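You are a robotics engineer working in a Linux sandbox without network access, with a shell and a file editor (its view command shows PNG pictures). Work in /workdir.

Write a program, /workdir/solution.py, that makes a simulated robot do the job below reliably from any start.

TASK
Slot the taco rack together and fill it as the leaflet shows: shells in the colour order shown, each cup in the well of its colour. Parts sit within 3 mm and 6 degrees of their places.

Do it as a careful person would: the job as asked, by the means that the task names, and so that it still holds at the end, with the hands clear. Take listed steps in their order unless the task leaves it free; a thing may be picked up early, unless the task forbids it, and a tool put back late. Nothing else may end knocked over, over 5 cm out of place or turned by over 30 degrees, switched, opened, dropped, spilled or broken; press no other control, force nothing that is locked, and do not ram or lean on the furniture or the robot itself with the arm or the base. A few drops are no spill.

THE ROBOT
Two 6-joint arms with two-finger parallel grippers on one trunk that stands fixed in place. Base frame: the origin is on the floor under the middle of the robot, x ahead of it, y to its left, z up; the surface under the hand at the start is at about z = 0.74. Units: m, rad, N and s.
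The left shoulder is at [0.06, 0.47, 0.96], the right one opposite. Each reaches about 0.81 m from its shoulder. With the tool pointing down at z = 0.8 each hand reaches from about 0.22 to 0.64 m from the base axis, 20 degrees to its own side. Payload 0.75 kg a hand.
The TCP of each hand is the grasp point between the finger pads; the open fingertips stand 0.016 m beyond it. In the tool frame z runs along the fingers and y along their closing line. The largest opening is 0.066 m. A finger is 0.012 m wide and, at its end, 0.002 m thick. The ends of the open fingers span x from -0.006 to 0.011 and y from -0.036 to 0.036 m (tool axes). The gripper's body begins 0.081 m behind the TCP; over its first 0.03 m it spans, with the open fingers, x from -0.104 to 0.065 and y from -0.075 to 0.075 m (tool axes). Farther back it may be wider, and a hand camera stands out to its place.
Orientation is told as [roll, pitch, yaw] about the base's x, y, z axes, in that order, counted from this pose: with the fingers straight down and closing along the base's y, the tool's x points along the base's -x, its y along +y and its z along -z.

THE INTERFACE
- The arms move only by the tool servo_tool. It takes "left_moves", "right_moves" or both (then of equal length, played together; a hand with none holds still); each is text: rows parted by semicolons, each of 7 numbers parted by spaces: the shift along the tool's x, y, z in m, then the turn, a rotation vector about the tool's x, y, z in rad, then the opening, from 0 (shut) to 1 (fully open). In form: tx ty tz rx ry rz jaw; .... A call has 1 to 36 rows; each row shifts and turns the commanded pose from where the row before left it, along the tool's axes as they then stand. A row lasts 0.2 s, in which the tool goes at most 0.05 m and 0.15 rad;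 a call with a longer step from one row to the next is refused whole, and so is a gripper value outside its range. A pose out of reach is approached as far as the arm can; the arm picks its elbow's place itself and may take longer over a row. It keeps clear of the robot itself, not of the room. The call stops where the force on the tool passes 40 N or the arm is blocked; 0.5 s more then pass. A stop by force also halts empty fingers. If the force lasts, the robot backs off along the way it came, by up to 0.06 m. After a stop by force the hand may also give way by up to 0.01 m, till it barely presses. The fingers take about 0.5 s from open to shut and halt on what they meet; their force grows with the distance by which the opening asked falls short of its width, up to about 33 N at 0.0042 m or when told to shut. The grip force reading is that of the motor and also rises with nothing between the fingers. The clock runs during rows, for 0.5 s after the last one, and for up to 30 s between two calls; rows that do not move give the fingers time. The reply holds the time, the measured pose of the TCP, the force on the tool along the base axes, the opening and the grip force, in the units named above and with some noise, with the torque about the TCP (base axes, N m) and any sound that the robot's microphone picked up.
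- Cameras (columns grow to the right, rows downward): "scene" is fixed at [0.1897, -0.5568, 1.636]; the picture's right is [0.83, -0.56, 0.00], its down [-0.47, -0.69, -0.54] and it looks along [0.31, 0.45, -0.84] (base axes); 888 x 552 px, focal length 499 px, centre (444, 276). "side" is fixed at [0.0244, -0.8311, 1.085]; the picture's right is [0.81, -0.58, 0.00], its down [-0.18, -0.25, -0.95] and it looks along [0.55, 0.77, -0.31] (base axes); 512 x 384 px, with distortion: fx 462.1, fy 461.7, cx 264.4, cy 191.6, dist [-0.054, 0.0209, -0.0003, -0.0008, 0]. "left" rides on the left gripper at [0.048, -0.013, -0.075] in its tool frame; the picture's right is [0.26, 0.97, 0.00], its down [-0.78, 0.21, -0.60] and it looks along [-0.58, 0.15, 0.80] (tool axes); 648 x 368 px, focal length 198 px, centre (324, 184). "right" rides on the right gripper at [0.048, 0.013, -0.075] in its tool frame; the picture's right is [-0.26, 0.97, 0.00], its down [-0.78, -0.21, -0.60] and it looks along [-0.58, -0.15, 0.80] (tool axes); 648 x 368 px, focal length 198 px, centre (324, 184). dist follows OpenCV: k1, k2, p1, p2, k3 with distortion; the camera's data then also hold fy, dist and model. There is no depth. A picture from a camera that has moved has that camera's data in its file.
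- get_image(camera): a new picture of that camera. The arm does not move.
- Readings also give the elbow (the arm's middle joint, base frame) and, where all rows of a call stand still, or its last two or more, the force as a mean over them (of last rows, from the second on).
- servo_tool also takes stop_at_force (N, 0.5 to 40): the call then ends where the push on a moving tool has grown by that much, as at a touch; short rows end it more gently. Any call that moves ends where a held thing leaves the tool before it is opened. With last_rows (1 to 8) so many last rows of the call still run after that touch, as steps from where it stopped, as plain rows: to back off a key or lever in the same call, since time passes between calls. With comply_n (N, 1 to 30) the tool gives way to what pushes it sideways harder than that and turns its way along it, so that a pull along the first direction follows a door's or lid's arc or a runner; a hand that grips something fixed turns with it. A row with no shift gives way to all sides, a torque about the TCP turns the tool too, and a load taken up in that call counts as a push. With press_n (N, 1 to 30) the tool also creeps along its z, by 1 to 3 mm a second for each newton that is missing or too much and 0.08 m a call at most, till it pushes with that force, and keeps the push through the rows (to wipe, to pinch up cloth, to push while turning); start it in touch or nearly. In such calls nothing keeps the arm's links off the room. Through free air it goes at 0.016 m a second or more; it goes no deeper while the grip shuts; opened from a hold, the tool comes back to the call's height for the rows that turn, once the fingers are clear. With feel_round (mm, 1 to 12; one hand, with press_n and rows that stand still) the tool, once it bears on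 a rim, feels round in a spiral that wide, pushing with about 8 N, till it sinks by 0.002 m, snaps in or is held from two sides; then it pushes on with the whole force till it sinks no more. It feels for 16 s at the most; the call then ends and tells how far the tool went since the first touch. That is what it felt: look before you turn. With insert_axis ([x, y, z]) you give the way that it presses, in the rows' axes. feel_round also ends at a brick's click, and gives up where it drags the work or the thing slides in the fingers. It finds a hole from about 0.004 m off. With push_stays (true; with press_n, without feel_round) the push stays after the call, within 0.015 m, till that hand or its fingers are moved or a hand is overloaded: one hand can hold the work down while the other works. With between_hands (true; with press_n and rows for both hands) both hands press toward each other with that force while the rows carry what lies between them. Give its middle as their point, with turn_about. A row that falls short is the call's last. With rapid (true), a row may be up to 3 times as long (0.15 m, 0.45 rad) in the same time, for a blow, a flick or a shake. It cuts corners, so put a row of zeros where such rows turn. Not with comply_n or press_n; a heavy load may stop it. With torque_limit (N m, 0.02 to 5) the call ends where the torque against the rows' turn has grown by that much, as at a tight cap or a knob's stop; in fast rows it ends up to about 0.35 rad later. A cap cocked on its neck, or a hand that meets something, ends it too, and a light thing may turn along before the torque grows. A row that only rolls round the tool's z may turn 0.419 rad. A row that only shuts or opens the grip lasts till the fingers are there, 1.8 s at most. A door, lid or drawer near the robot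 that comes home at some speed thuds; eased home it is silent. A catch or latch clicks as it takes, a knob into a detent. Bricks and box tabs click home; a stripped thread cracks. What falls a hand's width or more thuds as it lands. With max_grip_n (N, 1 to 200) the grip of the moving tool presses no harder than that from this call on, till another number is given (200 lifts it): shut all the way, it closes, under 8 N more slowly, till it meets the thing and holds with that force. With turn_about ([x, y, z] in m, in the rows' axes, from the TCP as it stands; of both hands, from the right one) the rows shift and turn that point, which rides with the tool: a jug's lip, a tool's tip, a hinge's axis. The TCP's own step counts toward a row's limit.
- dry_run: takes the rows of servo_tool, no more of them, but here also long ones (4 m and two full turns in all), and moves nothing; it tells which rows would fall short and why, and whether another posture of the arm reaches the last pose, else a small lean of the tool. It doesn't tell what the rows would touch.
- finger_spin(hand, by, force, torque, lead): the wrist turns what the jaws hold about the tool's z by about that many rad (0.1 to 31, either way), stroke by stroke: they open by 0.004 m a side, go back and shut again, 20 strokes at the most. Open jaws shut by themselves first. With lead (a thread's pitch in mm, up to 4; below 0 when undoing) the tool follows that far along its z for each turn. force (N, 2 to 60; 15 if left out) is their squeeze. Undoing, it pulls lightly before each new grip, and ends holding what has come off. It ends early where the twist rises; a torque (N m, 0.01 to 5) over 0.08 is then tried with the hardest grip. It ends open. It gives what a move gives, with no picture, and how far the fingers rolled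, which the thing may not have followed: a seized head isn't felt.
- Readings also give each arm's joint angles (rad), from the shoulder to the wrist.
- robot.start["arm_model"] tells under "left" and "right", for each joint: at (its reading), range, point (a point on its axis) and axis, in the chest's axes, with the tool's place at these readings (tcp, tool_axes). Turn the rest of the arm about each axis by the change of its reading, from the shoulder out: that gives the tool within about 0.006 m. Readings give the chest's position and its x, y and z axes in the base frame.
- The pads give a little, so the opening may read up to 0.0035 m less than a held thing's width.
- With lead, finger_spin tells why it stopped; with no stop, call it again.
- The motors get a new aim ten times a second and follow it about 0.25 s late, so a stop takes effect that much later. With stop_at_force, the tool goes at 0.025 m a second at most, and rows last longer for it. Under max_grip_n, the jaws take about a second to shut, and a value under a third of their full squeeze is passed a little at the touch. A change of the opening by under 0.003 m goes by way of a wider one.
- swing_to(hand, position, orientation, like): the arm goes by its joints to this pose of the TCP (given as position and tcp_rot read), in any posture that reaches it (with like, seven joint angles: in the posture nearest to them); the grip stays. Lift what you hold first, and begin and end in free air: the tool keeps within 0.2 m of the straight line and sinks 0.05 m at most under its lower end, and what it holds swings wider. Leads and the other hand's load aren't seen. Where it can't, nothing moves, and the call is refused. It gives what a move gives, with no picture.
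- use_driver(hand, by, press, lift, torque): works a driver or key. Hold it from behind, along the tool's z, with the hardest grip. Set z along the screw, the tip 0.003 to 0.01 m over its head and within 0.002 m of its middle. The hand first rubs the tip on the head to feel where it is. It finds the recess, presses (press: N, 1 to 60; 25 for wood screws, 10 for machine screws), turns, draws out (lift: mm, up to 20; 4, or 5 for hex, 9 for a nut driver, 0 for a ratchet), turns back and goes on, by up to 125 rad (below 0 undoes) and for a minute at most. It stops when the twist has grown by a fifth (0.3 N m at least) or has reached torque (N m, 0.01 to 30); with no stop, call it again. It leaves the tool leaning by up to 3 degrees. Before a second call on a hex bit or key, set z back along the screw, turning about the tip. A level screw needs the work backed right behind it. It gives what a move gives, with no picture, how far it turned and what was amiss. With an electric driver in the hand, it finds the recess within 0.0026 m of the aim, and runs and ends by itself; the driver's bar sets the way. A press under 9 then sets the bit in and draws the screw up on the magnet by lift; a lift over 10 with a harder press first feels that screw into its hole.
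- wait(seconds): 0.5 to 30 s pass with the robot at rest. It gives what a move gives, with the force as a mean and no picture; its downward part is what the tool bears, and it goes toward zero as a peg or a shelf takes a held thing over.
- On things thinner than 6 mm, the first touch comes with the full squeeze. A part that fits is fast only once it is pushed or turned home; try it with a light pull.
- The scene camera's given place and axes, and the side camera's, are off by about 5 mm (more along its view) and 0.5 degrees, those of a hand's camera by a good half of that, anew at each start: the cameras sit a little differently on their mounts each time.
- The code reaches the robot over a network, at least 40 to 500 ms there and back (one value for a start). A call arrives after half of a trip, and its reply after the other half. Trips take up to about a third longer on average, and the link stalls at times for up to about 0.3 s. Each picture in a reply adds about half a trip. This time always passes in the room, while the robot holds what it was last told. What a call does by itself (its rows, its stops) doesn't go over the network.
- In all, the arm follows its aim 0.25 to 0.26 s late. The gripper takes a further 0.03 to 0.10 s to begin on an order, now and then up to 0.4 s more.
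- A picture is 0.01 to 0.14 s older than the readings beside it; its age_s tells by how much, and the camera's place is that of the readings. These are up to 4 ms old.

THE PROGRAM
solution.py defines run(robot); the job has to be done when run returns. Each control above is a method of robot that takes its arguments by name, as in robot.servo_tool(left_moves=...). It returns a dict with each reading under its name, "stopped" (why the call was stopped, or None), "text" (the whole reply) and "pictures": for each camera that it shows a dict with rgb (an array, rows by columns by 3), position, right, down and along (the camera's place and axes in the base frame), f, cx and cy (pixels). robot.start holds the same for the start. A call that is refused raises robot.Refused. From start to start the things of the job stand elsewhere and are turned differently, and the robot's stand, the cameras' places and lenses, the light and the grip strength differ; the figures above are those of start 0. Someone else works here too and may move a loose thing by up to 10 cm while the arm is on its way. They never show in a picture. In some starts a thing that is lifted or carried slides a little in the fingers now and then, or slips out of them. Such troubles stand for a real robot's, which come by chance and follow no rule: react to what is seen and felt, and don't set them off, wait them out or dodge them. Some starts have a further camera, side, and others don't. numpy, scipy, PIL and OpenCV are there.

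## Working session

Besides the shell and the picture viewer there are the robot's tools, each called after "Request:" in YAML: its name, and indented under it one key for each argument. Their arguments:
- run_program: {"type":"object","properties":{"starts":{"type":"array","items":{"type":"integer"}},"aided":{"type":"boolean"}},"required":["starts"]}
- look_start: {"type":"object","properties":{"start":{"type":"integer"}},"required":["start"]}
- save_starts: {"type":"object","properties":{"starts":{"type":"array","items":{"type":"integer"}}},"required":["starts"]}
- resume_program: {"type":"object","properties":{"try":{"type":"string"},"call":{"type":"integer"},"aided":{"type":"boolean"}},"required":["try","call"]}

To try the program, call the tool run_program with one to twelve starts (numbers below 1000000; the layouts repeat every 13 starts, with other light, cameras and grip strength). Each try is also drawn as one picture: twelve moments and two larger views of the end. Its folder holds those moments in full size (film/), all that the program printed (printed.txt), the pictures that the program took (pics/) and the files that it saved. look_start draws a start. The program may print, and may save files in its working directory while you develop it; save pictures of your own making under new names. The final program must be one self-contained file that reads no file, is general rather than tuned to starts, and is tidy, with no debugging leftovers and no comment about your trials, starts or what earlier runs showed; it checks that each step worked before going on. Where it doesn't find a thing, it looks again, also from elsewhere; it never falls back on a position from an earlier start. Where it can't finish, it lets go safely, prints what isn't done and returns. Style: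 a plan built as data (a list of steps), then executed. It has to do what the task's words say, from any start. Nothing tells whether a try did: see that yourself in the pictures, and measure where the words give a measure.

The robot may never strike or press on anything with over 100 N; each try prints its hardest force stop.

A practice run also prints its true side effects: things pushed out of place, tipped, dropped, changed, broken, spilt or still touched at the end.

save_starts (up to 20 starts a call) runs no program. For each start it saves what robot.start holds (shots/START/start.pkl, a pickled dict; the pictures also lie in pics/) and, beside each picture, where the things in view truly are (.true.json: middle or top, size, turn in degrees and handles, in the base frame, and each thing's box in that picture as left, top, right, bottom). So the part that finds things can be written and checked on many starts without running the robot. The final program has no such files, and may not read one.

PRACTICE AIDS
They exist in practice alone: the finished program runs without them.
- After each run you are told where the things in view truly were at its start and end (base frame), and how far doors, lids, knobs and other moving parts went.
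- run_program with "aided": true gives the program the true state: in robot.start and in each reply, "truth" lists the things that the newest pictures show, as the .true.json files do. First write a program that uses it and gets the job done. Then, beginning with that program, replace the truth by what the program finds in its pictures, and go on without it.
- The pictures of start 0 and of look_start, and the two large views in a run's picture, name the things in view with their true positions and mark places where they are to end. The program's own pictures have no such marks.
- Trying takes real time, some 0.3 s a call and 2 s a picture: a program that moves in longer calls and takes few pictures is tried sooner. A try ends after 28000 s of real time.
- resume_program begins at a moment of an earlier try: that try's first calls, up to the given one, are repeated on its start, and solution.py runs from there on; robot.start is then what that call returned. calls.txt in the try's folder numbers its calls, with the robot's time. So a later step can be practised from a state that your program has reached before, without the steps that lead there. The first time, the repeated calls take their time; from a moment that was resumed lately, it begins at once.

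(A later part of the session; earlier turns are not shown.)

View /tmp/end.png

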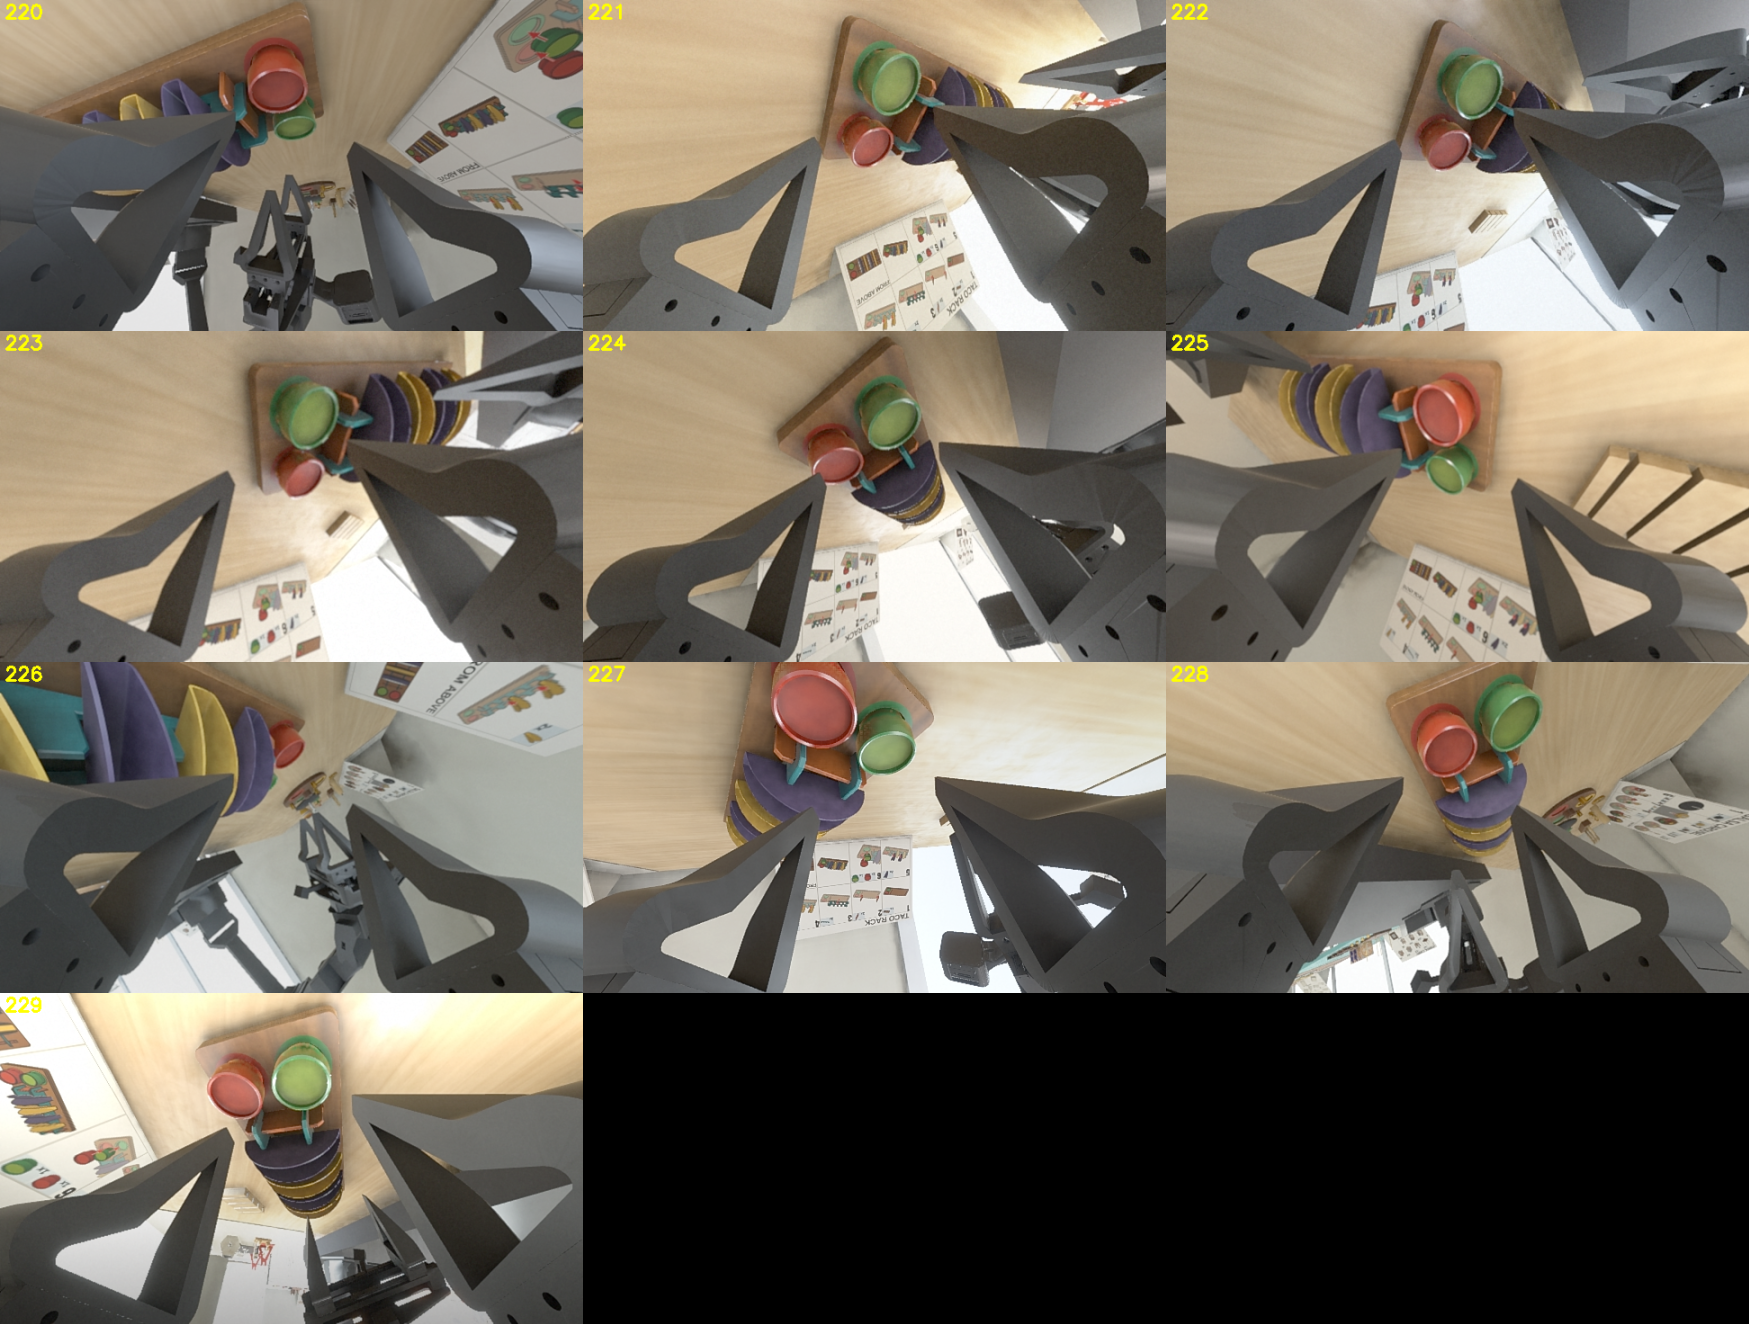

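```bash
cd /workdir; grep -nE "open\(|imread|imwrite|pickle|truth|np\.load|np\.save|import " solution.py; echo ---; grep -niE "start [0-9]|trial|earlier|debug|TODO|aided|tuned" solution.py; echo ---; wc -l dev/src/*; sed -n 1,40p solution.py; echo ...; cat dev/src/i_job.py
```

```text
7:import itertools
8:from collections import namedtuple
9:from dataclasses import dataclass
11:import cv2
12:import numpy as np
13:from scipy.optimize import least_squares
14:from scipy.spatial.transform import Rotation
---
---
   152 dev/src/a_geo.py
   127 dev/src/b_shape.py
   100 dev/src/c_kit.py
   375 dev/src/d_vision.py
   300 dev/src/e_arm.py
   202 dev/src/f_things.py
   249 dev/src/g_plan.py
   337 dev/src/h_bench.py
   422 dev/src/i_job.py
  2264 total
"""Builds the taco rack and fills it.

The program first calibrates both hand cameras and the arms' joint readings on the board. It finds things by fitting
their shapes to pictures, slides the board to where the arms work well, and sets each part in while the other hand's
camera watches. The plan, a list of steps, stands at the end of the file.
"""
import itertools
from collections import namedtuple
from dataclasses import dataclass

import cv2
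import numpy as np
from scipy.optimize import least_squares
from scipy.spatial.transform import Rotation

# ---------------------------------------------------------------- geometry

X, Y, Z = np.eye(3)
MM = 1e-3
DEG = np.pi / 180
SAME = np.eye(4)


def turn(vector):
    """The rotation matrix of a rotation vector."""
    return cv2.Rodrigues(np.asarray(vector, float))[0]


def about(axis, angles):
    """The rotation matrices about a unit axis, for an angle or an array of them."""
    angles, (x, y, z) = np.asarray(angles)[..., None, None], axis
    skew = np.array([(0, -z, y), (z, 0, -x), (-y, x, 0)])
    return np.eye(3) + np.sin(angles) * skew + (1 - np.cos(angles)) * (skew @ skew)


def turn_of(rotation):
    """The rotation vector of a rotation matrix."""
    axis = (rotation - rotation.T)[[2, 0, 1], [1, 2, 0]] / 2
    sine, cosine = np.linalg.norm(axis), (np.trace(rotation) - 1) / 2
    if cosine < -0.9:
...


# ---------------------------------------------------------------- the job

SPOTS = grid((0.255, 0.5), (-0.42, 0.43), 0.025)
WIGGLE = np.array([(0, 1.5), (0, -1.5), (1.5, 0), (-1.5, 0), (0, 0)]) * MM
MOST_ASKEW = 5.3 * DEG
MOST_ALLOWANCE = np.array([4, 1.2, 0]) * MM
AWKWARD = 12.0
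ELBOW_ROOM = Shape(prism(circle(0.2, count=8), 0, 0.1))


class Job(Bench):
    """The steps of the job, and the ways of handling things that they are made of."""

    def open_seats(self):
        return [seat for seat in SEATS if seat.name not in self.filled]

    def spare_parts(self):
        return [thing for thing in self.parts if thing not in self.filled.values()]

    def left_in(self, seat):
        """The parts that were let go in a seat but are not known to sit well."""
        return [thing for thing in self.spare_parts()
                if thing.kind is seat.kind and thing.bearer is self.board and norm(gap(thing.place, seat.place)[:2]) < 0.03]

    def racked(self):
        return [thing for thing in self.parts if thing.kind.cradle and thing.bearer is self.board]

    # ------------------------------------------------------------ taking and leaving

    def close_in(self, arm, thing, grip, jaws, top):
        """Bring the open fingers to a grip on a thing, looking at it from above and from just over its top."""
        root, tool = thing.root, thing.pose @ grip
        arm.set_jaws(OPEN, wait=False)
        self.travel(arm, within_reach(arm.side, raised(tool @ frame((0.02, 0, -0.04)), 0.06)), [tool])
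        moved = self.sight(arm, arm.look(), root, ROUGHLY)
        if norm(moved[:2]) > 0.02 or abs(moved[5]) * (len(root.kind.twins) < 3) > 10 * DEG:
            raise Trouble(f'the {root.kind.name} has been moved')
        out = Z * (top + 0.012 - carry(grip, TIP)[2])
        arm.set_jaws(jaws, wait=False)
        for _ in range(3):
            above = frame(out) @ thing.pose @ grip
            arm.shift(above)
            picture = arm.look()
            moved = self.sight(arm, picture, root, NEARLY)
            if norm(moved[:2]) > 0.02:
                raise Trouble(f'the {root.kind.name} has been moved')
            if thing is not root:
                self.measure(thing, [picture], freedom(thing.pose, thing.pose, RESTING))
            if norm(moved[:2]) < 5 * MM:
                break
        tool = thing.pose @ grip
        arm.settle(frame(out) @ tool, 1.2 * MM)
        arm.shift(tool, 0.008)
        if norm(gap(arm.pose, tool)[:3]) > 8.5 * MM:
            arm.shift(frame(out) @ tool)
            raise Trouble(f'the fingers met something on the way to the {thing.kind.name}')

    def pick(self, thing, choice):
        arm, kind = self.arms[choice.side], thing.kind
        grip, jaws = (raised(choice.tool, 6 * MM), RACKED_JAWS) if thing in self.racked() else (choice.tool, kind.jaws)
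        self.close_in(arm, thing, grip, jaws, 2 * kind.middle[2])
        arm.close_to(kind.cradle)
        if not kind.widths[0] < arm.width < kind.widths[1]:
            raise Trouble(f'the fingers missed the {kind.name}')
        thing.place, thing.bearer = inverse(kind.grips.held[choice.grip]), arm
        arm.shift(within_reach(arm.side, raised(arm.goal, 0.055 if kind.cradle else 0.04)), 0.01)
        if not self.holds(arm, thing):
            raise Trouble(f'the {kind.name} did not come up')
        return arm

    def measure_load(self, arm, thing, pictures):
        thing.place = squared(thing.place)
        pads = frame(carry(arm.pose, TIP), thing.pose[:3, :3])
        play = freedom(thing.pose, pads, thing.kind.play * np.repeat([MM, DEG], 3))
        slack = np.c_[play, arm.wobble(thing.pose, 0.4), pictures[-1].slack_at(thing.pose)]
        return self.measure(thing, pictures, slack).support

    def holds(self, arm, thing):
        """Whether the hand has the thing: the opening tells, but what hangs loosely must also be seen."""
        support = self.measure_load(arm, thing, [arm.look()])
        return thing.kind.widths[0] < arm.width < thing.kind.widths[1] and (support > LIKELY or not thing.kind.cradle)

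    def grip_on(self, thing):
        """The tool's pose in a held thing's frame."""
        return inverse(thing.kind.landing(thing.bearer.goal @ thing.place)) @ thing.bearer.goal

    def best_twin(self, arm, thing, pose):
        """The pose, or its twin, at which the arm best leaves what it holds."""
        poses = pose @ thing.kind.twins
        costs = awkwardness(arm.side, poses @ self.grip_on(thing), thing.kind.release, self.surroundings(thing))
        if np.isinf(costs.min()):
            costs = strain(arm.side, poses @ self.grip_on(thing), spare=0.5)
        if np.isinf(costs.min()):
            raise Trouble(f'the {arm.side} arm cannot leave the {thing.kind.name} there')
        return poses[costs.argmin()]

    def let_go(self, arm, thing, bearer):
        if not thing.kind.cradle:
            arm.relax()
        thing.put(thing.pose, bearer)
        for jaws, rise in ((thing.kind.release, 0.012), (thing.kind.jaws, 0.038)):
            arm.set_jaws(jaws)
            arm.shift(within_reach(arm.side, raised(arm.goal, rise)), 0.008)

    def put_down(self, arm, thing, pose):
        tool = self.best_twin(arm, thing, pose) @ self.grip_on(thing)
        self.travel(arm, within_reach(arm.side, raised(tool, 0.025)), [tool])
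        arm.shift(raised(tool, -7 * MM if thing.kind.cradle else -3 * MM), 0.006)
        self.let_go(arm, thing, None)
        thing.place = level(thing.place)

    def tug(self, thing, side, tug):
        arm = self.arms[side]
        self.close_in(arm, thing, tug.way[0], tug.jaws, 2 * thing.kind.middle[2])
        arm.close_to(tug.closed)
        stops = [arm.goal, *(thing.pose @ tug.way[1:])]
        arm.follow([pose for a, b in zip(stops, stops[1:]) for pose in steady_line(a, b, 0.005)])
        arm.set_jaws(tug.jaws)
        thing.place = level(thing.pose @ tug.after)
        arm.shift(within_reach(side, raised(arm.goal, 0.08)), 0.015)
        arm.set_jaws(OPEN)
        self.sight(arm, arm.look(), thing, ROUGHLY * 1.5)

    def free_poses(self, thing, reserved=()):
        """Poses at which a thing could stand on bare table, clear of the others and of the reserved bodies."""
        ring = np.vstack([circle(radius, count=12) for radius in (0.03, 0.06)])
        points = np.array([at_height(ring + spot, TABLE) for spot in SPOTS])
        bare = lookup(self.scene.tone('table'), self.scene.project(points)) > 0.3
        bare |= ~self.scene.shows(points.reshape(-1, 3)).reshape(bare.shape)
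        yaws = np.arange(0, 2 * np.pi / len(thing.kind.twins), 15 * DEG)
        poses = flat(*SPOTS[bare.mean(1) > 0.85].T[..., None], TABLE, yaws).reshape(-1, 4, 4)
        return poses[clearance(carry(poses, thing.kind.points), [*self.bodies(thing), *reserved]) > 0.035]

    def surroundings(self, thing):
        """What the hand must keep clear of to take or leave a thing; shells in the rack leave each other just room."""
        return FURNITURE + self.bodies(thing, *(self.racked() if thing in self.racked() else ()))

    def stop_over(self, thing, end, reserved=()):
        """(cost, spot) of the best place on the table for a thing on its way to a pose."""
        return best_stopover(thing.kind, thing.pose, end, self.free_poses(thing, reserved), self.surroundings(thing))

    def free_hand(self, arm):
        """Put what a hand holds down on the handiest bare spot."""
        thing = self.load(arm)
        poses = (self.free_poses(thing)[:, None] @ thing.kind.twins).reshape(-1, 4, 4)
        costs = awkwardness(arm.side, poses @ self.grip_on(thing), thing.kind.release, self.surroundings(thing))
        costs += 10 * np.linalg.norm(poses[:, :3, 3] - thing.pose[:3, 3], axis=1)
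        if not np.isfinite(costs).any():
            raise Trouble(f'there is no room to put the {thing.kind.name} down')
        self.put_down(arm, thing, poses[costs.argmin()])

    def move(self, thing, spot):
        self.put_down(self.pick(thing, best_carry(thing.kind, thing.pose, spot, self.surroundings(thing))), thing, spot)

    def move_aside(self, thing, board, reserved):
        """Move a thing clear of the reserved bodies, best to where it is handy for its seat with the board at a pose."""
        for _ in range(4):
            if not self.loosen(thing):
                break
        for end in (board @ seat_for(thing).place, None):
            spot = self.stop_over(thing, end, reserved)[1]
            if spot is not None:
                return self.move(thing, spot)
        raise Trouble(f'the {thing.kind.name} cannot be moved aside')

    def loosen(self, thing):
        """Tug at a shell that is hard to take, if that helps; tells whether it did."""
        now = handiness(thing, thing.pose, self.surroundings(thing))
        if not thing.kind.cradle or thing.bearer is not None or now < AWKWARD:
            return False
        cost, side, tug = best_tug(thing, self.surroundings(thing))
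        if cost + PARKING_COST < now:
            self.tug(thing, side, tug)
        return cost + PARKING_COST < now

    def make_room(self, thing):
        """Move a loose thing away from one that can't be got at; tells whether there was one to move."""
        around = (ELBOW_ROOM, level(thing.pose))
        near = [other for other in self.spare_parts() if other.bearer is None and other is not thing
                and clearance(carry(other.pose, other.kind.points), [around]) < 0]
        for other in sorted(near, key=lambda other: norm(gap(other.pose, thing.pose)[:3])):
            if self.loosen(other):
                return True
            if np.isfinite(handiness(other, other.pose, self.surroundings(other))):
                self.move_aside(other, self.board.pose, [around])
                return True
        return False

    # ------------------------------------------------------------ sliding the board

    def pull(self, haul):
        arm, (grip, jaws, _) = self.arms[haul.side], haul.pinch
        self.close_in(arm, self.board, grip, jaws, BOARD_TOP + 0.01)
        if norm(gap(self.board.pose, haul.way[0])[:2]) < 0.01:
            arm.set_jaws(0)
            if not 0.009 < arm.width < 0.032:
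                raise Trouble('the fingers missed the board')
            if self.in_the_way(self.other(arm), haul.way @ grip, hand_points(jaws)):
                self.park(self.other(arm))
            for leg in np.array_split(haul.way[1:haul.steps + 1], (haul.steps + 3) // 4):
                board, hand = level(self.board.pose), arm.pose
                stops = [arm.goal] + [within_reach(arm.side, pose @ inverse(board) @ arm.goal) for pose in leg]
                arm.follow([pose for a, b in zip(stops, stops[1:]) for pose in steady_line(a, b, 0.009)])
                self.board.place = level(arm.pose @ inverse(hand) @ board)
                self.sight(arm, arm.look(), self.board, NEARLY * (1, 1, 0, 0, 0, 4))
                astray = carry(self.board.pose, BOARD.corners) - carry(leg[-1], BOARD.corners)
                if np.linalg.norm(astray, axis=1).max() > 0.04:
                    break
            arm.relax()
            arm.set_jaws(jaws)
        arm.shift(within_reach(arm.side, raised(arm.goal, 0.08)))
        arm.set_jaws(OPEN)
        self.sight(arm, arm.look(), self.board, ROUGHLY)

    def haul(self, seats, worth):
        """Pull the board toward where the seats can be filled, if that saves enough; tells whether it did."""
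        self.survey()
        later = [seat for seat in self.open_seats() if seat not in seats]
        haul = plan_haul(self.board, seats, later, self.spare_parts(), self.things, worth)
        if haul:
            hands = [body for pose in haul.way[:haul.steps + 1:2] for body in hand_bodies(OPEN, pose @ haul.pinch[0])]
            for thing in haul.in_the_way:
                self.move_aside(thing, haul.way[-1], [*hands, *((BOARD, pose) for pose in haul.way)])
            self.pull(haul)
        return bool(haul)

    def bring_board(self, seats):
        """Slide the board to where the arms can fill the seats, first moving aside what stands in its way."""
        for worth in np.arange(1, 12, 1.5):
            if not self.haul(seats, worth):
                return

    # ------------------------------------------------------------ setting parts in

    def fetch(self, seat):
        """Take a part for a seat, by way of a stop on the table if that is much easier; returns the arm that has it."""
        for _ in range(10):
            end, kind = self.board.pose @ seat.place, seat.kind
            things = self.left_in(seat) or [thing for thing in self.spare_parts() if thing.kind is kind]
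            ease, handiest = cheapest((handiness(thing, thing.pose, self.surroundings(thing)), thing) for thing in things)
            if ease > AWKWARD and any(self.loosen(thing) for thing in things):
                continue
            if np.isinf(ease):
                if handiest.bearer is self.board or not any(self.make_room(thing) for thing in things):
                    raise Trouble(f'no arm can get at the {kind.name}')
                continue
            choice, thing = min(((best_carry(kind, thing.pose, end, self.surroundings(thing)), thing) for thing in things),
                                key=lambda option: option[0].cost)
            if choice.cost > PARKING_COST + 1 and kind.stands:
                cost, spot, other = cheapest((*self.stop_over(thing, end), thing) for thing in things)
                if cost + PARKING_COST < choice.cost:
                    self.move(other, spot)
                    continue
            if np.isfinite(choice.cost):
                return self.pick(thing, choice)
            if not self.haul([seat], worth=-np.inf):
                break
        raise Trouble(f'no arm can take a {kind.name} to its place')

    def check_load(self, arm, thing, watchers):
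        """Measure where the held part is; returns its pose in the board's frame."""
        if self.measure_load(arm, thing, self.pictures_of_rack([*watchers, arm])) < LIKELY and not self.holds(arm, thing):
            raise Trouble(f'the {thing.kind.name} is not in the fingers')
        return inverse(self.board.pose) @ thing.pose

    def tool_for(self, thing, place):
        return self.board.pose @ place @ self.grip_on(thing)

    def line_up(self, arm, thing, watchers, place):
        self.check_load(arm, thing, watchers)
        for _ in range(3):
            arm.settle(self.tool_for(thing, place), 0.7 * MM)
            seen = thing.kind.landing(self.check_load(arm, thing, watchers))
            miss = carry(inverse(place) @ seen, thing.kind.sole) - thing.kind.sole
            if abs(miss[:, :2]).max() < 1.3 * MM and (thing.kind.cradle or np.ptp(miss[:, 2]) < 3 * MM):
                return

    def lower(self, arm, thing, watchers, place):
        """Take a part down through its stages, wiggling it where it catches; tells whether it went all the way."""
        def sunk(stage):
            return thing.kind.height(inverse(place) @ self.check_load(arm, thing, watchers)) < stage.gate

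        def go(offsets, pace):
            stops = [arm.goal] + [self.tool_for(thing, place @ offset) for offset in offsets]
            arm.follow([pose for a, b in zip(stops, stops[1:]) for pose in steady_line(a, b, pace)])

        thing.gauged = None
        for stage in thing.kind.stages:
            go(stage.way, 3 * MM)
            if not sunk(stage):
                sole = carry(inverse(self.board.pose @ place) @ thing.pose, thing.kind.sole)[:, 2].mean()
                go([frame((x, y, max(sole - 6 * MM, stage.way[-1][2, 3]))) for x, y in WIGGLE] + [stage.way[-1]], 1 * MM)
                if not sunk(stage):
                    return False
        return True

    def set_in(self, arm, thing, seat):
        """Set the held part in its seat, with the other hand's camera watching, and let it go there."""
        kind = thing.kind
        place = inverse(self.board.pose) @ self.best_twin(arm, thing, self.board.pose @ seat.place)
        tools = [self.tool_for(thing, place @ offset) for offset in (raised(kind.hover, 0.015), SAME)]
        self.travel(arm, tools[0], tools)
        sweep = [body for tool in (tools[1], raised(tools[0], 0.03)) for body in hand_bodies(kind.release, tool)]
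        watcher, halfway = self.other(arm), self.board.pose @ place @ between(SAME, kind.hover, 0.5)
        watchers = [watcher] if self.watch(watcher, thing, halfway, sweep) else []
        allowance = np.zeros(3)
        for leeway in np.array([0.6, 0.68, 0.76, 0.85, 0.85]) * kind.leeway:
            aim = place @ frame(allowance)
            self.line_up(arm, thing, watchers, aim @ kind.hover)
            if self.lower(arm, thing, watchers, aim):
                if not kind.cradle or self.sits(thing, seat, self.pictures_of_rack([*watchers, arm]), leeway):
                    self.let_go(arm, thing, self.board)
                    return watchers
                miss = carry(inverse(self.board.pose @ place) @ thing.pose, kind.middle)
                allowance = np.clip(allowance - np.clip(0.6 * miss, -2 * MM, 2 * MM), -MOST_ALLOWANCE, MOST_ALLOWANCE)
            arm.shift(raised(arm.goal, kind.hover[2, 3] + 5 * MM), 0.008)
        raise Trouble(f'the {kind.name} would not go in')

    def sits(self, thing, seat, pictures, leeway=None):
        """Whether the pictures show a part down in its seat: within a leeway of its middle, or else safely near."""
        kind, home = thing.kind, self.board.pose @ seat.place
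        support = self.measure(thing, pictures, freedom(thing.pose, thing.pose @ frame(kind.middle), LOOSE)).support
        off = inverse(home) @ thing.pose
        if support < LIKELY or abs(kind.height(off)) > kind.stages[-1].gate or lean_of(off) > 2 * MOST_ASKEW:
            return False
        thing.put(home @ flat(*off[:2, 3], 0, yaw_of(off)), thing.bearer)
        doubt = self.gauge(thing, pictures)
        distance, angle = misplacement(kind, thing.pose, home)
        return distance < (leeway or kind.leeway - doubt) and angle < MOST_ASKEW

    def close_look(self, thing):
        """Pictures of a part on the board from both hands, each placed to see it well."""
        self.withdraw()
        watchers = [arm for arm in self.arms.values() if self.watch(arm, thing, thing.pose)]
        if not watchers:
            raise Trouble(f'no camera can be brought to the {thing.kind.name}')
        watchers.sort(key=lambda arm: -norm(gap(arm.pose, thing.pose)[:3]))
        return self.pictures_of_rack(watchers)

    def install(self, seat):
        """Fill a seat, unless a second look shows that the part that was left there sits well after all."""
        self.survey()
        for thing in self.left_in(seat):
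            if self.sits(thing, seat, self.close_look(thing)):
                break
        else:
            arm = next((arm for arm in self.arms.values() if self.load(arm)), None) or self.fetch(seat)
            thing = self.load(arm)
            self.reviewed.clear()
            watchers = self.set_in(arm, thing, seat)
            if not self.sits(thing, seat, self.pictures_of_rack([*watchers, arm])):
                raise Trouble(f'the {thing.kind.name} does not sit well')
        self.filled[seat.name] = thing

    def review(self, seat):
        """Look at a part again if the rack has been touched since, and set it in anew if it has shifted."""
        if seat in self.reviewed:
            return
        thing = self.filled.get(seat.name)
        if not (thing and self.sits(thing, seat, self.close_look(thing), 0.87 * seat.kind.leeway)):
            self.filled.pop(seat.name, None)
            self.install(seat)
        self.reviewed.add(seat)

    def withdraw(self):
        for arm in self.arms.values():
            self.park(arm)

    def recover(self, afresh):
        """After trouble, get the hands into free air and put down what they hold; a plate only to start afresh."""
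        for arm in self.arms.values():
            load = self.load(arm)
            if not load and arm.width < 0.058:
                arm.set_jaws(arm.width + 0.008)
            self.lift_clear(arm)
            if load and not self.holds(arm, load):
                load.put(level(load.pose), None)
                load.lost = True
            if not arm.on_track:
                arm.swing(arm.pose)
        for arm in self.arms.values():
            if self.load(arm) and (afresh or self.load(arm).kind.stands):
                self.free_hand(arm)


Step = namedtuple('Step', 'name action arguments', defaults=[()])
TRIES = 6
PLAN = [
    Step('calibrate on the board', Job.calibrate),
    Step('slide the board to where the rack can be built', Job.bring_board, (RACK_SEATS,)),
    *(Step(f'set in {seat.name}', Job.install, (seat,)) for seat in RACK_SEATS),
    Step('slide the board to where the rack can be filled', Job.bring_board, (FILLING_SEATS,)),
    *(Step(f'set in {seat.name}', Job.install, (seat,)) for seat in FILLING_SEATS),
    *(Step(f'{verb} {seat.name}', Job.review, (seat,)) for verb in ('check', 'recheck') for seat in FILLING_SEATS),
    Step('take the hands away', Job.withdraw),
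]
GIVING_UP = Step('put everything down and take the hands away', Job.withdraw)


def carry_out(job, step, tries=range(TRIES)):
    """Do a step, trying again after trouble; tells whether it was done."""
    for attempt in tries:
        try:
            if attempt:
                job.recover(afresh=attempt >= TRIES - 2)
            step.action(job, *step.arguments)
            return True
        except (Trouble, job.robot.Refused) as trouble:
            print(f'{step.name}: {trouble}')
    return False


def run(robot):
    job = Job(robot)
    for index, step in enumerate(PLAN):
        if not carry_out(job, step):
            carry_out(job, GIVING_UP, range(TRIES, TRIES + 3))
            print('Not done: ' + '; '.join(step.name for step in PLAN[index:]))
            return
    print('The taco rack is built and filled.')
```

Request:
run_program:
  starts: [230,231,232,233,234,235,236,237,238,239]

```text
start 230: the program ran to its end; ended at 1339 s after 580 calls; force stops 0; side effects: none; picture: runs/040_start230/film.png
truly, at the start (base frame, m): taco board middle [0.59, -0.06, 0.749], turned -82.0 degrees; cross foot middle [0.504, 0.257, 0.767], turned -107.0 degrees; notched rail middle [0.524, 0.324, 0.768], turned -17.0 degrees; cross foot middle [0.494, 0.223, 0.767], turned -107.0 degrees; notched rail middle [0.514, 0.29, 0.768], turned -17.0 degrees; taco shell middle [0.702, -0.399, 0.771], turned -67.0 degrees; taco shell middle [0.626, -0.293, 0.771], turned -94.0 degrees; taco shell middle [0.317, -0.073, 0.771], turned 7.0 degrees; taco shell middle [0.454, -0.424, 0.771], turned 71.0 degrees; guacamole cup middle [0.436, -0.245, 0.76], turned 70.0 degrees; salsa cup middle [0.435, 0.127, 0.76], turned 74.0 degrees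; slotted holder middle [0.509, 0.273, 0.751], turned -107.0 degrees
truly, at the end (base frame, m): taco board middle [0.331, -0.106, 0.749], turned 84.0 degrees; cross foot middle [0.339, -0.03, 0.772], turned -96.0 degrees; notched rail middle [0.296, -0.139, 0.78], turned 84.0 degrees; cross foot middle [0.314, -0.254, 0.772], turned -96.0 degrees; notched rail middle [0.356, -0.145, 0.78], turned 84.0 degrees; taco shell middle [0.329, -0.118, 0.803], turned -96.0 degrees; taco shell middle [0.334, -0.066, 0.803], turned -96.0 degrees; taco shell middle [0.319, -0.218, 0.803], turned -96.0 degrees; taco shell middle [0.323, -0.167, 0.803], turned -96.0 degrees; guacamole cup middle [0.38, 0.018, 0.771], turned 96.0 degrees; salsa cup middle [0.31, 0.025, 0.771], turned -82.0 degrees; slotted holder middle [0.509, 0.275, 0.751], turned -107.0 degrees; crank middle [0.38, 0.768, 0.795], turned -90.0 degrees; turntable middle [0.525, -0.615, 0.759], turned -90.0 degrees
slide the board to where the rack can be filled: the green cup has been moved
The taco rack is built and filled.

start 231: the program ran to its end; ended at 1285 s after 549 calls; force stops 0; side effects: none; picture: runs/040_start231/film.png
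truly, at the start (base frame, m): taco board middle [0.548, -0.047, 0.749], turned -92.0 degrees; cross foot middle [0.439, 0.242, 0.767], turned -63.0 degrees; notched rail middle [0.407, 0.305, 0.768], turned 27.0 degrees; cross foot middle [0.455, 0.211, 0.767], turned -63.0 degrees; notched rail middle [0.423, 0.274, 0.768], turned 27.0 degrees; taco shell middle [0.589, -0.429, 0.771], turned -169.0 degrees; taco shell middle [0.684, -0.307, 0.771], turned 89.0 degrees; taco shell middle [0.349, -0.391, 0.771], turned -169.0 degrees; taco shell middle [0.348, -0.198, 0.771], turned 68.0 degrees; guacamole cup middle [0.446, -0.34, 0.76], turned 2.0 degrees; salsa cup middle [0.395, -0.007, 0.76], turned -53.0 degrees; slotted holder middle [0.431, 0.258, 0.751], turned -63.0 degrees
truly, at the end (base frame, m): taco board middle [0.407, -0.05, 0.749], turned 137.0 degrees; cross foot middle [0.351, 0.002, 0.772], turned 137.0 degrees; notched rail middle [0.413, -0.097, 0.78], turned -43.0 degrees; cross foot middle [0.517, -0.152, 0.772], turned 137.0 degrees; notched rail middle [0.454, -0.053, 0.78], turned -43.0 degrees; taco shell middle [0.488, -0.125, 0.803], turned -43.0 degrees; taco shell middle [0.378, -0.023, 0.803], turned 137.0 degrees; taco shell middle [0.415, -0.057, 0.803], turned 137.0 degrees; taco shell middle [0.451, -0.091, 0.803], turned 137.0 degrees; guacamole cup middle [0.337, 0.064, 0.771], turned -71.0 degrees; salsa cup middle [0.29, 0.012, 0.771], turned 70.0 degrees; slotted holder middle [0.426, 0.266, 0.751], turned -62.0 degrees; turntable middle [0.525, -0.615, 0.759], turned -90.0 degrees; crank middle [0.38, 0.768, 0.795], turned -90.0 degrees
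The taco rack is built and filled.

start 232: the program ran to its end; ended at 1530 s after 652 calls; force stops 0; side effects: none; picture: runs/040_start232/film.png
truly, at the start (base frame, m): taco board middle [0.6, 0.082, 0.749], turned -70.0 degrees; cross foot middle [0.502, 0.351, 0.767], turned -92.0 degrees; notched rail middle [0.505, 0.421, 0.768], turned -2.0 degrees; cross foot middle [0.501, 0.316, 0.767], turned -92.0 degrees; notched rail middle [0.504, 0.386, 0.768], turned -2.0 degrees; taco shell middle [0.605, -0.277, 0.771], turned -36.0 degrees; taco shell middle [0.63, -0.158, 0.771], turned -98.0 degrees; taco shell middle [0.324, -0.04, 0.771], turned -106.0 degrees; taco shell middle [0.436, -0.298, 0.771], turned 55.0 degrees; guacamole cup middle [0.365, 0.103, 0.76], turned -130.0 degrees; salsa cup middle [0.511, -0.152, 0.76], turned -11.0 degrees; slotted holder middle [0.503, 0.368, 0.751], turned -92.0 degrees
truly, at the end (base frame, m): taco board middle [0.334, -0.063, 0.749], turned 73.0 degrees; cross foot middle [0.357, 0.011, 0.772], turned -107.0 degrees; notched rail middle [0.296, -0.088, 0.78], turned 73.0 degrees; cross foot middle [0.29, -0.205, 0.772], turned -107.0 degrees; notched rail middle [0.352, -0.106, 0.78], turned 73.0 degrees; taco shell middle [0.332, -0.074, 0.803], turned -108.0 degrees; taco shell middle [0.346, -0.025, 0.803], turned -107.0 degrees; taco shell middle [0.301, -0.169, 0.803], turned 72.0 degrees; taco shell middle [0.316, -0.121, 0.803], turned 73.0 degrees; guacamole cup middle [0.406, 0.049, 0.771], turned 169.0 degrees; salsa cup middle [0.339, 0.07, 0.771], turned -107.0 degrees; slotted holder middle [0.502, 0.369, 0.751], turned -92.0 degrees; turntable middle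 [0.575, -0.465, 0.759], turned -90.0 degrees
slide the board to where the rack can be built: the fingers missed the red cup
slide the board to where the rack can be built: the red cup has been moved
The taco rack is built and filled.

start 233: the program ran to its end; ended at 1503 s after 626 calls; force stops 0; side effects: none; picture: runs/040_start233/film.png
truly, at the start (base frame, m): taco board middle [0.6, -0.078, 0.749], turned -86.0 degrees; cross foot middle [0.531, 0.207, 0.767], turned -57.0 degrees; notched rail middle [0.493, 0.266, 0.768], turned 33.0 degrees; cross foot middle [0.549, 0.178, 0.767], turned -57.0 degrees; notched rail middle [0.512, 0.237, 0.768], turned 33.0 degrees; taco shell middle [0.62, -0.465, 0.771], turned -107.0 degrees; taco shell middle [0.655, -0.338, 0.771], turned 48.0 degrees; taco shell middle [0.359, -0.293, 0.771], turned 93.0 degrees; taco shell middle [0.502, -0.341, 0.771], turned -171.0 degrees; guacamole cup middle [0.402, -0.155, 0.76], turned -116.0 degrees; salsa cup middle [0.451, -0.018, 0.76], turned 68.0 degrees; slotted holder middle [0.521, 0.222, 0.751], turned -57.0 degrees
truly, at the end (base frame, m): taco board middle [0.369, -0.154, 0.749], turned -107.0 degrees; cross foot middle [0.411, -0.012, 0.772], turned -107.0 degrees; notched rail middle [0.407, -0.129, 0.78], turned -106.0 degrees; cross foot middle [0.347, -0.229, 0.772], turned -107.0 degrees; notched rail middle [0.35, -0.111, 0.78], turned -106.0 degrees; taco shell middle [0.372, -0.143, 0.803], turned -106.0 degrees; taco shell middle [0.357, -0.191, 0.803], turned -107.0 degrees; taco shell middle [0.4, -0.049, 0.803], turned 73.0 degrees; taco shell middle [0.386, -0.097, 0.803], turned -107.0 degrees; guacamole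 cup middle [0.299, -0.266, 0.771], turned -1.0 degrees; salsa cup middle [0.366, -0.286, 0.771], turned 145.0 degrees; slotted holder middle [0.517, 0.228, 0.751], turned -57.0 degrees; turntable middle [0.525, -0.615, 0.759], turned -90.0 degrees; crank middle [0.38, 0.768, 0.795], turned -90.0 degrees
The taco rack is built and filled.

start 234: the program ran to its end; ended at 1240 s after 570 calls; force stops 0; side effects: none; picture: runs/040_start234/film.png
truly, at the start (base frame, m): taco board middle [0.577, -0.037, 0.749], turned -100.0 degrees; cross foot middle [0.532, 0.226, 0.767], turned -101.0 degrees; notched rail middle [0.545, 0.294, 0.768], turned -11.0 degrees; cross foot middle [0.525, 0.191, 0.767], turned -101.0 degrees; notched rail middle [0.539, 0.26, 0.768], turned -11.0 degrees; taco shell middle [0.74, -0.412, 0.771], turned 66.0 degrees; taco shell middle [0.711, -0.298, 0.771], turned -123.0 degrees; taco shell middle [0.464, -0.314, 0.771], turned 74.0 degrees; taco shell middle [0.547, -0.44, 0.771], turned 125.0 degrees; guacamole cup middle [0.349, -0.451, 0.76], turned -95.0 degrees; salsa cup middle [0.358, -0.17, 0.76], turned -60.0 degrees; slotted holder middle [0.535, 0.243, 0.751], turned -101.0 degrees
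truly, at the end (base frame, m): taco board middle [0.365, -0.08, 0.749], turned -100.0 degrees; cross foot middle [0.352, -0.155, 0.772], turned -100.0 degrees; notched rail middle [0.402, -0.049, 0.78], turned -100.0 degrees; cross foot middle [0.392, 0.067, 0.772], turned -100.0 degrees; notched rail middle [0.342, -0.039, 0.78], turned -100.0 degrees; taco shell middle [0.368, -0.07, 0.803], turned 80.0 degrees; taco shell middle [0.357, -0.116, 0.803], turned 80.0 degrees; taco shell middle [0.385, 0.031, 0.803], turned 80.0 degrees; taco shell middle [0.376, -0.018, 0.803], turned -100.0 degrees; guacamole cup middle [0.308, -0.199, 0.771], turned -44.0 degrees; salsa cup middle [0.377, -0.211, 0.771], turned -72.0 degrees; slotted holder middle [0.535, 0.245, 0.751], turned -100.0 degrees; turntable middle [0.525, -0.615, 0.759], turned -90.0 degrees; crank middle [0.38, 0.768, 0.795], turned -90.0 degrees
The taco rack is built and filled.

start 235: the program ran to its end; ended at 1794 s after 771 calls; force stops 0; side effects: none; picture: runs/040_start235/film.png
truly, at the start (base frame, m): taco board middle [0.622, -0.109, 0.749], turned -90.0 degrees; cross foot middle [0.571, 0.163, 0.767], turned -95.0 degrees; notched rail middle [0.577, 0.233, 0.768], turned -5.0 degrees; cross foot middle [0.568, 0.128, 0.767], turned -95.0 degrees; notched rail middle [0.574, 0.198, 0.768], turned -5.0 degrees; taco shell middle [0.678, -0.427, 0.771], turned 87.0 degrees; taco shell middle [0.433, -0.491, 0.771], turned -112.0 degrees; taco shell middle [0.292, -0.117, 0.771], turned -160.0 degrees; taco shell middle [0.41, -0.331, 0.771], turned -169.0 degrees; guacamole cup middle [0.572, -0.34, 0.76], turned -62.0 degrees; salsa cup middle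 [0.467, 0.027, 0.76], turned -112.0 degrees; slotted holder middle [0.572, 0.181, 0.751], turned -95.0 degrees
truly, at the end (base frame, m): taco board middle [0.311, -0.054, 0.749], turned -89.0 degrees; cross foot middle [0.308, 0.096, 0.772], turned -89.0 degrees; notched rail middle [0.281, -0.018, 0.78], turned -89.0 degrees; cross foot middle [0.313, -0.13, 0.772], turned -89.0 degrees; notched rail middle [0.341, -0.016, 0.78], turned -89.0 degrees; taco shell middle [0.31, -0.042, 0.803], turned 92.0 degrees; taco shell middle [0.309, 0.009, 0.803], turned 92.0 degrees; taco shell middle [0.309, 0.057, 0.803], turned -88.0 degrees; taco shell middle [0.311, -0.091, 0.803], turned 92.0 degrees; guacamole cup middle [0.279, -0.182, 0.771], turned 74.0 degrees; salsa cup middle [0.347, -0.175, 0.778], turned -61.0 degrees; crank middle [0.38, 0.718, 0.795], turned -90.0 degrees; crank holder middle [0.36, 0.745, 0.786], turned -90.0 degrees
slide the board to where the rack can be built: the left arm stopped: stopped in row 9 (left hand): the held thing left the tool; the commanded pose is now the measured one
set in the red cup: the red cup does not sit well
set in the red cup: the red cup does not sit well
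The taco rack is built and filled.

start 236: the program ran to its end; ended at 1238 s after 548 calls; force stops 0; side effects: none; picture: runs/040_start236/film.png
truly, at the start (base frame, m): taco board middle [0.634, -0.09, 0.749], turned -91.0 degrees; cross foot middle [0.58, 0.207, 0.767], turned -102.0 degrees; notched rail middle [0.595, 0.275, 0.768], turned -12.0 degrees; cross foot middle [0.572, 0.173, 0.767], turned -102.0 degrees; notched rail middle [0.587, 0.241, 0.768], turned -12.0 degrees; taco shell middle [0.7, -0.462, 0.771], turned -66.0 degrees; taco shell middle [0.634, -0.345, 0.771], turned -102.0 degrees; taco shell middle [0.477, -0.293, 0.771], turned 37.0 degrees; taco shell middle [0.492, -0.453, 0.771], turned 37.0 degrees; guacamole cup middle [0.46, 0.053, 0.76], turned -24.0 degrees; salsa cup middle [0.479, -0.097, 0.76], turned -12.0 degrees; slotted holder middle [0.583, 0.224, 0.751], turned -102.0 degrees
truly, at the end (base frame, m): taco board middle [0.405, -0.05, 0.749], turned 170.0 degrees; cross foot middle [0.329, -0.036, 0.772], turned 170.0 degrees; notched rail middle [0.445, -0.027, 0.78], turned 170.0 degrees; cross foot middle [0.552, -0.076, 0.772], turned 170.0 degrees; notched rail middle [0.435, -0.086, 0.78], turned 170.0 degrees; taco shell middle [0.417, -0.05, 0.803], turned -10.0 degrees; taco shell middle [0.367, -0.043, 0.803], turned -11.0 degrees; taco shell middle [0.514, -0.069, 0.803], turned 170.0 degrees; taco shell middle [0.465, -0.061, 0.803], turned 170.0 degrees; guacamole cup middle [0.286, 0.007, 0.771], turned -65.0 degrees; salsa cup middle [0.274, -0.061, 0.771], turned -21.0 degrees; crank middle [0.43, 0.718, 0.795], turned -90.0 degrees
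The taco rack is built and filled.

start 237: the program ran to its end; ended at 1880 s after 791 calls; force stops 0; side effects: none; picture: runs/040_start237/film.png
truly, at the start (base frame, m): taco board middle [0.593, -0.04, 0.749], turned -99.0 degrees; cross foot middle [0.534, 0.221, 0.767], turned -65.0 degrees; notched rail middle [0.505, 0.284, 0.768], turned 25.0 degrees; cross foot middle [0.549, 0.189, 0.767], turned -65.0 degrees; notched rail middle [0.519, 0.252, 0.768], turned 25.0 degrees; taco shell middle [0.789, -0.425, 0.771], turned 135.0 degrees; taco shell middle [0.733, -0.286, 0.771], turned -83.0 degrees; taco shell middle [0.535, -0.291, 0.771], turned -86.0 degrees; taco shell middle [0.428, -0.403, 0.771], turned 66.0 degrees; guacamole cup middle [0.363, -0.121, 0.76], turned -16.0 degrees; salsa cup middle [0.416, 0.005, 0.76], turned 52.0 degrees; slotted holder middle [0.527, 0.237, 0.751], turned -65.0 degrees
truly, at the end (base frame, m): taco board middle [0.359, -0.137, 0.749], turned -109.0 degrees; cross foot middle [0.334, -0.212, 0.772], turned -109.0 degrees; notched rail middle [0.399, -0.114, 0.78], turned -109.0 degrees; cross foot middle [0.406, 0.002, 0.772], turned -109.0 degrees; notched rail middle [0.341, -0.095, 0.78], turned -109.0 degrees; taco shell middle [0.361, -0.127, 0.803], turned 71.0 degrees; taco shell middle [0.345, -0.175, 0.803], turned -109.0 degrees; taco shell middle [0.393, -0.034, 0.803], turned -108.0 degrees; taco shell middle [0.378, -0.08, 0.803], turned -109.0 degrees; guacamole cup middle [0.284, -0.247, 0.771], turned -76.0 degrees; salsa cup middle [0.351, -0.27, 0.771], turned 71.0 degrees; slotted holder middle [0.524, 0.241, 0.751], turned -65.0 degrees; turntable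 middle [0.525, -0.615, 0.759], turned -90.0 degrees; crank middle [0.38, 0.768, 0.795], turned -90.0 degrees
slide the board to where the rack can be built: the red cup has been moved
set in the green cup: the right arm stopped: stopped in row 7 (right hand): the held thing left the tool; the commanded pose is now the measured one
The taco rack is built and filled.

start 238: the program ran to its end; ended at 335 s after 98 calls; force stops 0; side effects: none; picture: runs/040_start238/film.png
truly, at the start (base frame, m): taco board middle [0.594, -0.055, 0.749], turned 85.0 degrees; cross foot middle [0.457, 0.241, 0.767], turned -110.0 degrees; notched rail middle [0.481, 0.307, 0.768], turned -20.0 degrees; cross foot middle [0.446, 0.208, 0.767], turned -110.0 degrees; notched rail middle [0.469, 0.274, 0.768], turned -20.0 degrees; taco shell middle [0.401, -0.274, 0.771], turned -179.0 degrees; taco shell middle [0.645, -0.378, 0.771], turned -108.0 degrees; taco shell middle [0.328, -0.058, 0.771], turned -169.0 degrees; taco shell middle [0.599, -0.285, 0.771], turned -86.0 degrees; guacamole cup middle [0.442, 0.106, 0.76], turned 164.0 degrees; salsa cup middle [0.439, -0.103, 0.76], turned -33.0 degrees; slotted holder middle [0.463, 0.258, 0.751], turned -110.0 degrees
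truly, at the end (base frame, m): taco board middle [0.594, -0.055, 0.749], turned 85.0 degrees; cross foot middle [0.457, 0.241, 0.767], turned -110.0 degrees; notched rail middle [0.481, 0.307, 0.768], turned -20.0 degrees; cross foot middle [0.446, 0.208, 0.767], turned -110.0 degrees; notched rail middle [0.469, 0.274, 0.768], turned -20.0 degrees; taco shell middle [0.401, -0.274, 0.771], turned -179.0 degrees; taco shell middle [0.645, -0.378, 0.771], turned -108.0 degrees; taco shell middle [0.328, -0.058, 0.771], turned -169.0 degrees; taco shell middle [0.599, -0.285, 0.771], turned -86.0 degrees; guacamole cup middle [0.442, 0.106, 0.76], turned 164.0 degrees; salsa cup middle [0.439, -0.103, 0.76], turned -33.0 degrees; slotted holder middle [0.463, 0.258, 0.751], turned -110.0 degrees; turntable middle [0.525, -0.615, 0.759], turned -90.0 degrees; crank middle [0.38, 0.768, 0.795], turned -90.0 degrees
calibrate on the board: not found: board
calibrate on the board: not found: board
calibrate on the board: not found: board
calibrate on the board: not found: board
calibrate on the board: not found: board
calibrate on the board: not found: board
Not done: calibrate on the board; slide the board to where the rack can be built; set in the outer cross foot; set in the inner cross foot; set in the first rail; set in the second rail; slide the board to where the rack can be filled; set in a yellow shell in bay 1; set in a yellow shell in bay 3; set in a purple shell in bay 2; set in a purple shell in bay 4; set in the red cup; set in the green cup; check a yellow shell in bay 1; check a yellow shell in bay 3; check a purple shell in bay 2; check a purple shell in bay 4; check the red cup; check the green cup; recheck a yellow shell in bay 1; recheck a yellow shell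 in bay 3; recheck a purple shell in bay 2; recheck a purple shell in bay 4; recheck the red cup; recheck the green cup; take the hands away

start 239: the program ran to its end; ended at 1434 s after 565 calls; force stops 0; side effects: none; picture: runs/040_start239/film.png
truly, at the start (base frame, m): taco board middle [0.543, -0.087, 0.749], turned -77.0 degrees; cross foot middle [0.551, 0.184, 0.767], turned -89.0 degrees; notched rail middle [0.55, 0.254, 0.768], turned 1.0 degrees; cross foot middle [0.552, 0.149, 0.767], turned -89.0 degrees; notched rail middle [0.551, 0.219, 0.768], turned 1.0 degrees; taco shell middle [0.688, -0.524, 0.771], turned 176.0 degrees; taco shell middle [0.728, -0.364, 0.771], turned -96.0 degrees; taco shell middle [0.578, -0.451, 0.771], turned -109.0 degrees; taco shell middle [0.394, -0.393, 0.771], turned 38.0 degrees; guacamole cup middle [0.332, -0.16, 0.76], turned -108.0 degrees; salsa cup middle [0.353, -0.068, 0.76], turned -55.0 degrees; slotted holder middle [0.551, 0.202, 0.751], turned -89.0 degrees; taco rack leaflet middle [0.79, -0.089, 0.873], turned -95.0 degrees; turntable middle [0.525, -0.665, 0.759], turned -90.0 degrees
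truly, at the end (base frame, m): taco board middle [0.459, -0.133, 0.749], turned -66.0 degrees; cross foot middle [0.397, 0.003, 0.772], turned 114.0 degrees; notched rail middle [0.471, -0.087, 0.78], turned -65.0 degrees; cross foot middle [0.49, -0.203, 0.772], turned 114.0 degrees; notched rail middle [0.416, -0.112, 0.78], turned -66.0 degrees; taco shell middle [0.455, -0.123, 0.803], turned -66.0 degrees; taco shell middle [0.475, -0.169, 0.803], turned -66.0 degrees; taco shell middle [0.414, -0.032, 0.803], turned -65.0 degrees; taco shell middle [0.432, -0.078, 0.803], turned 115.0 degrees; guacamole cup middle [0.48, -0.264, 0.771], turned -53.0 degrees; salsa cup middle [0.544, -0.235, 0.771], turned -1.0 degrees; crank middle [0.38, 0.718, 0.795], turned -90.0 degrees; crank holder middle [0.36, 0.745, 0.786], turned -90.0 degrees
The taco rack is built and filled.
```

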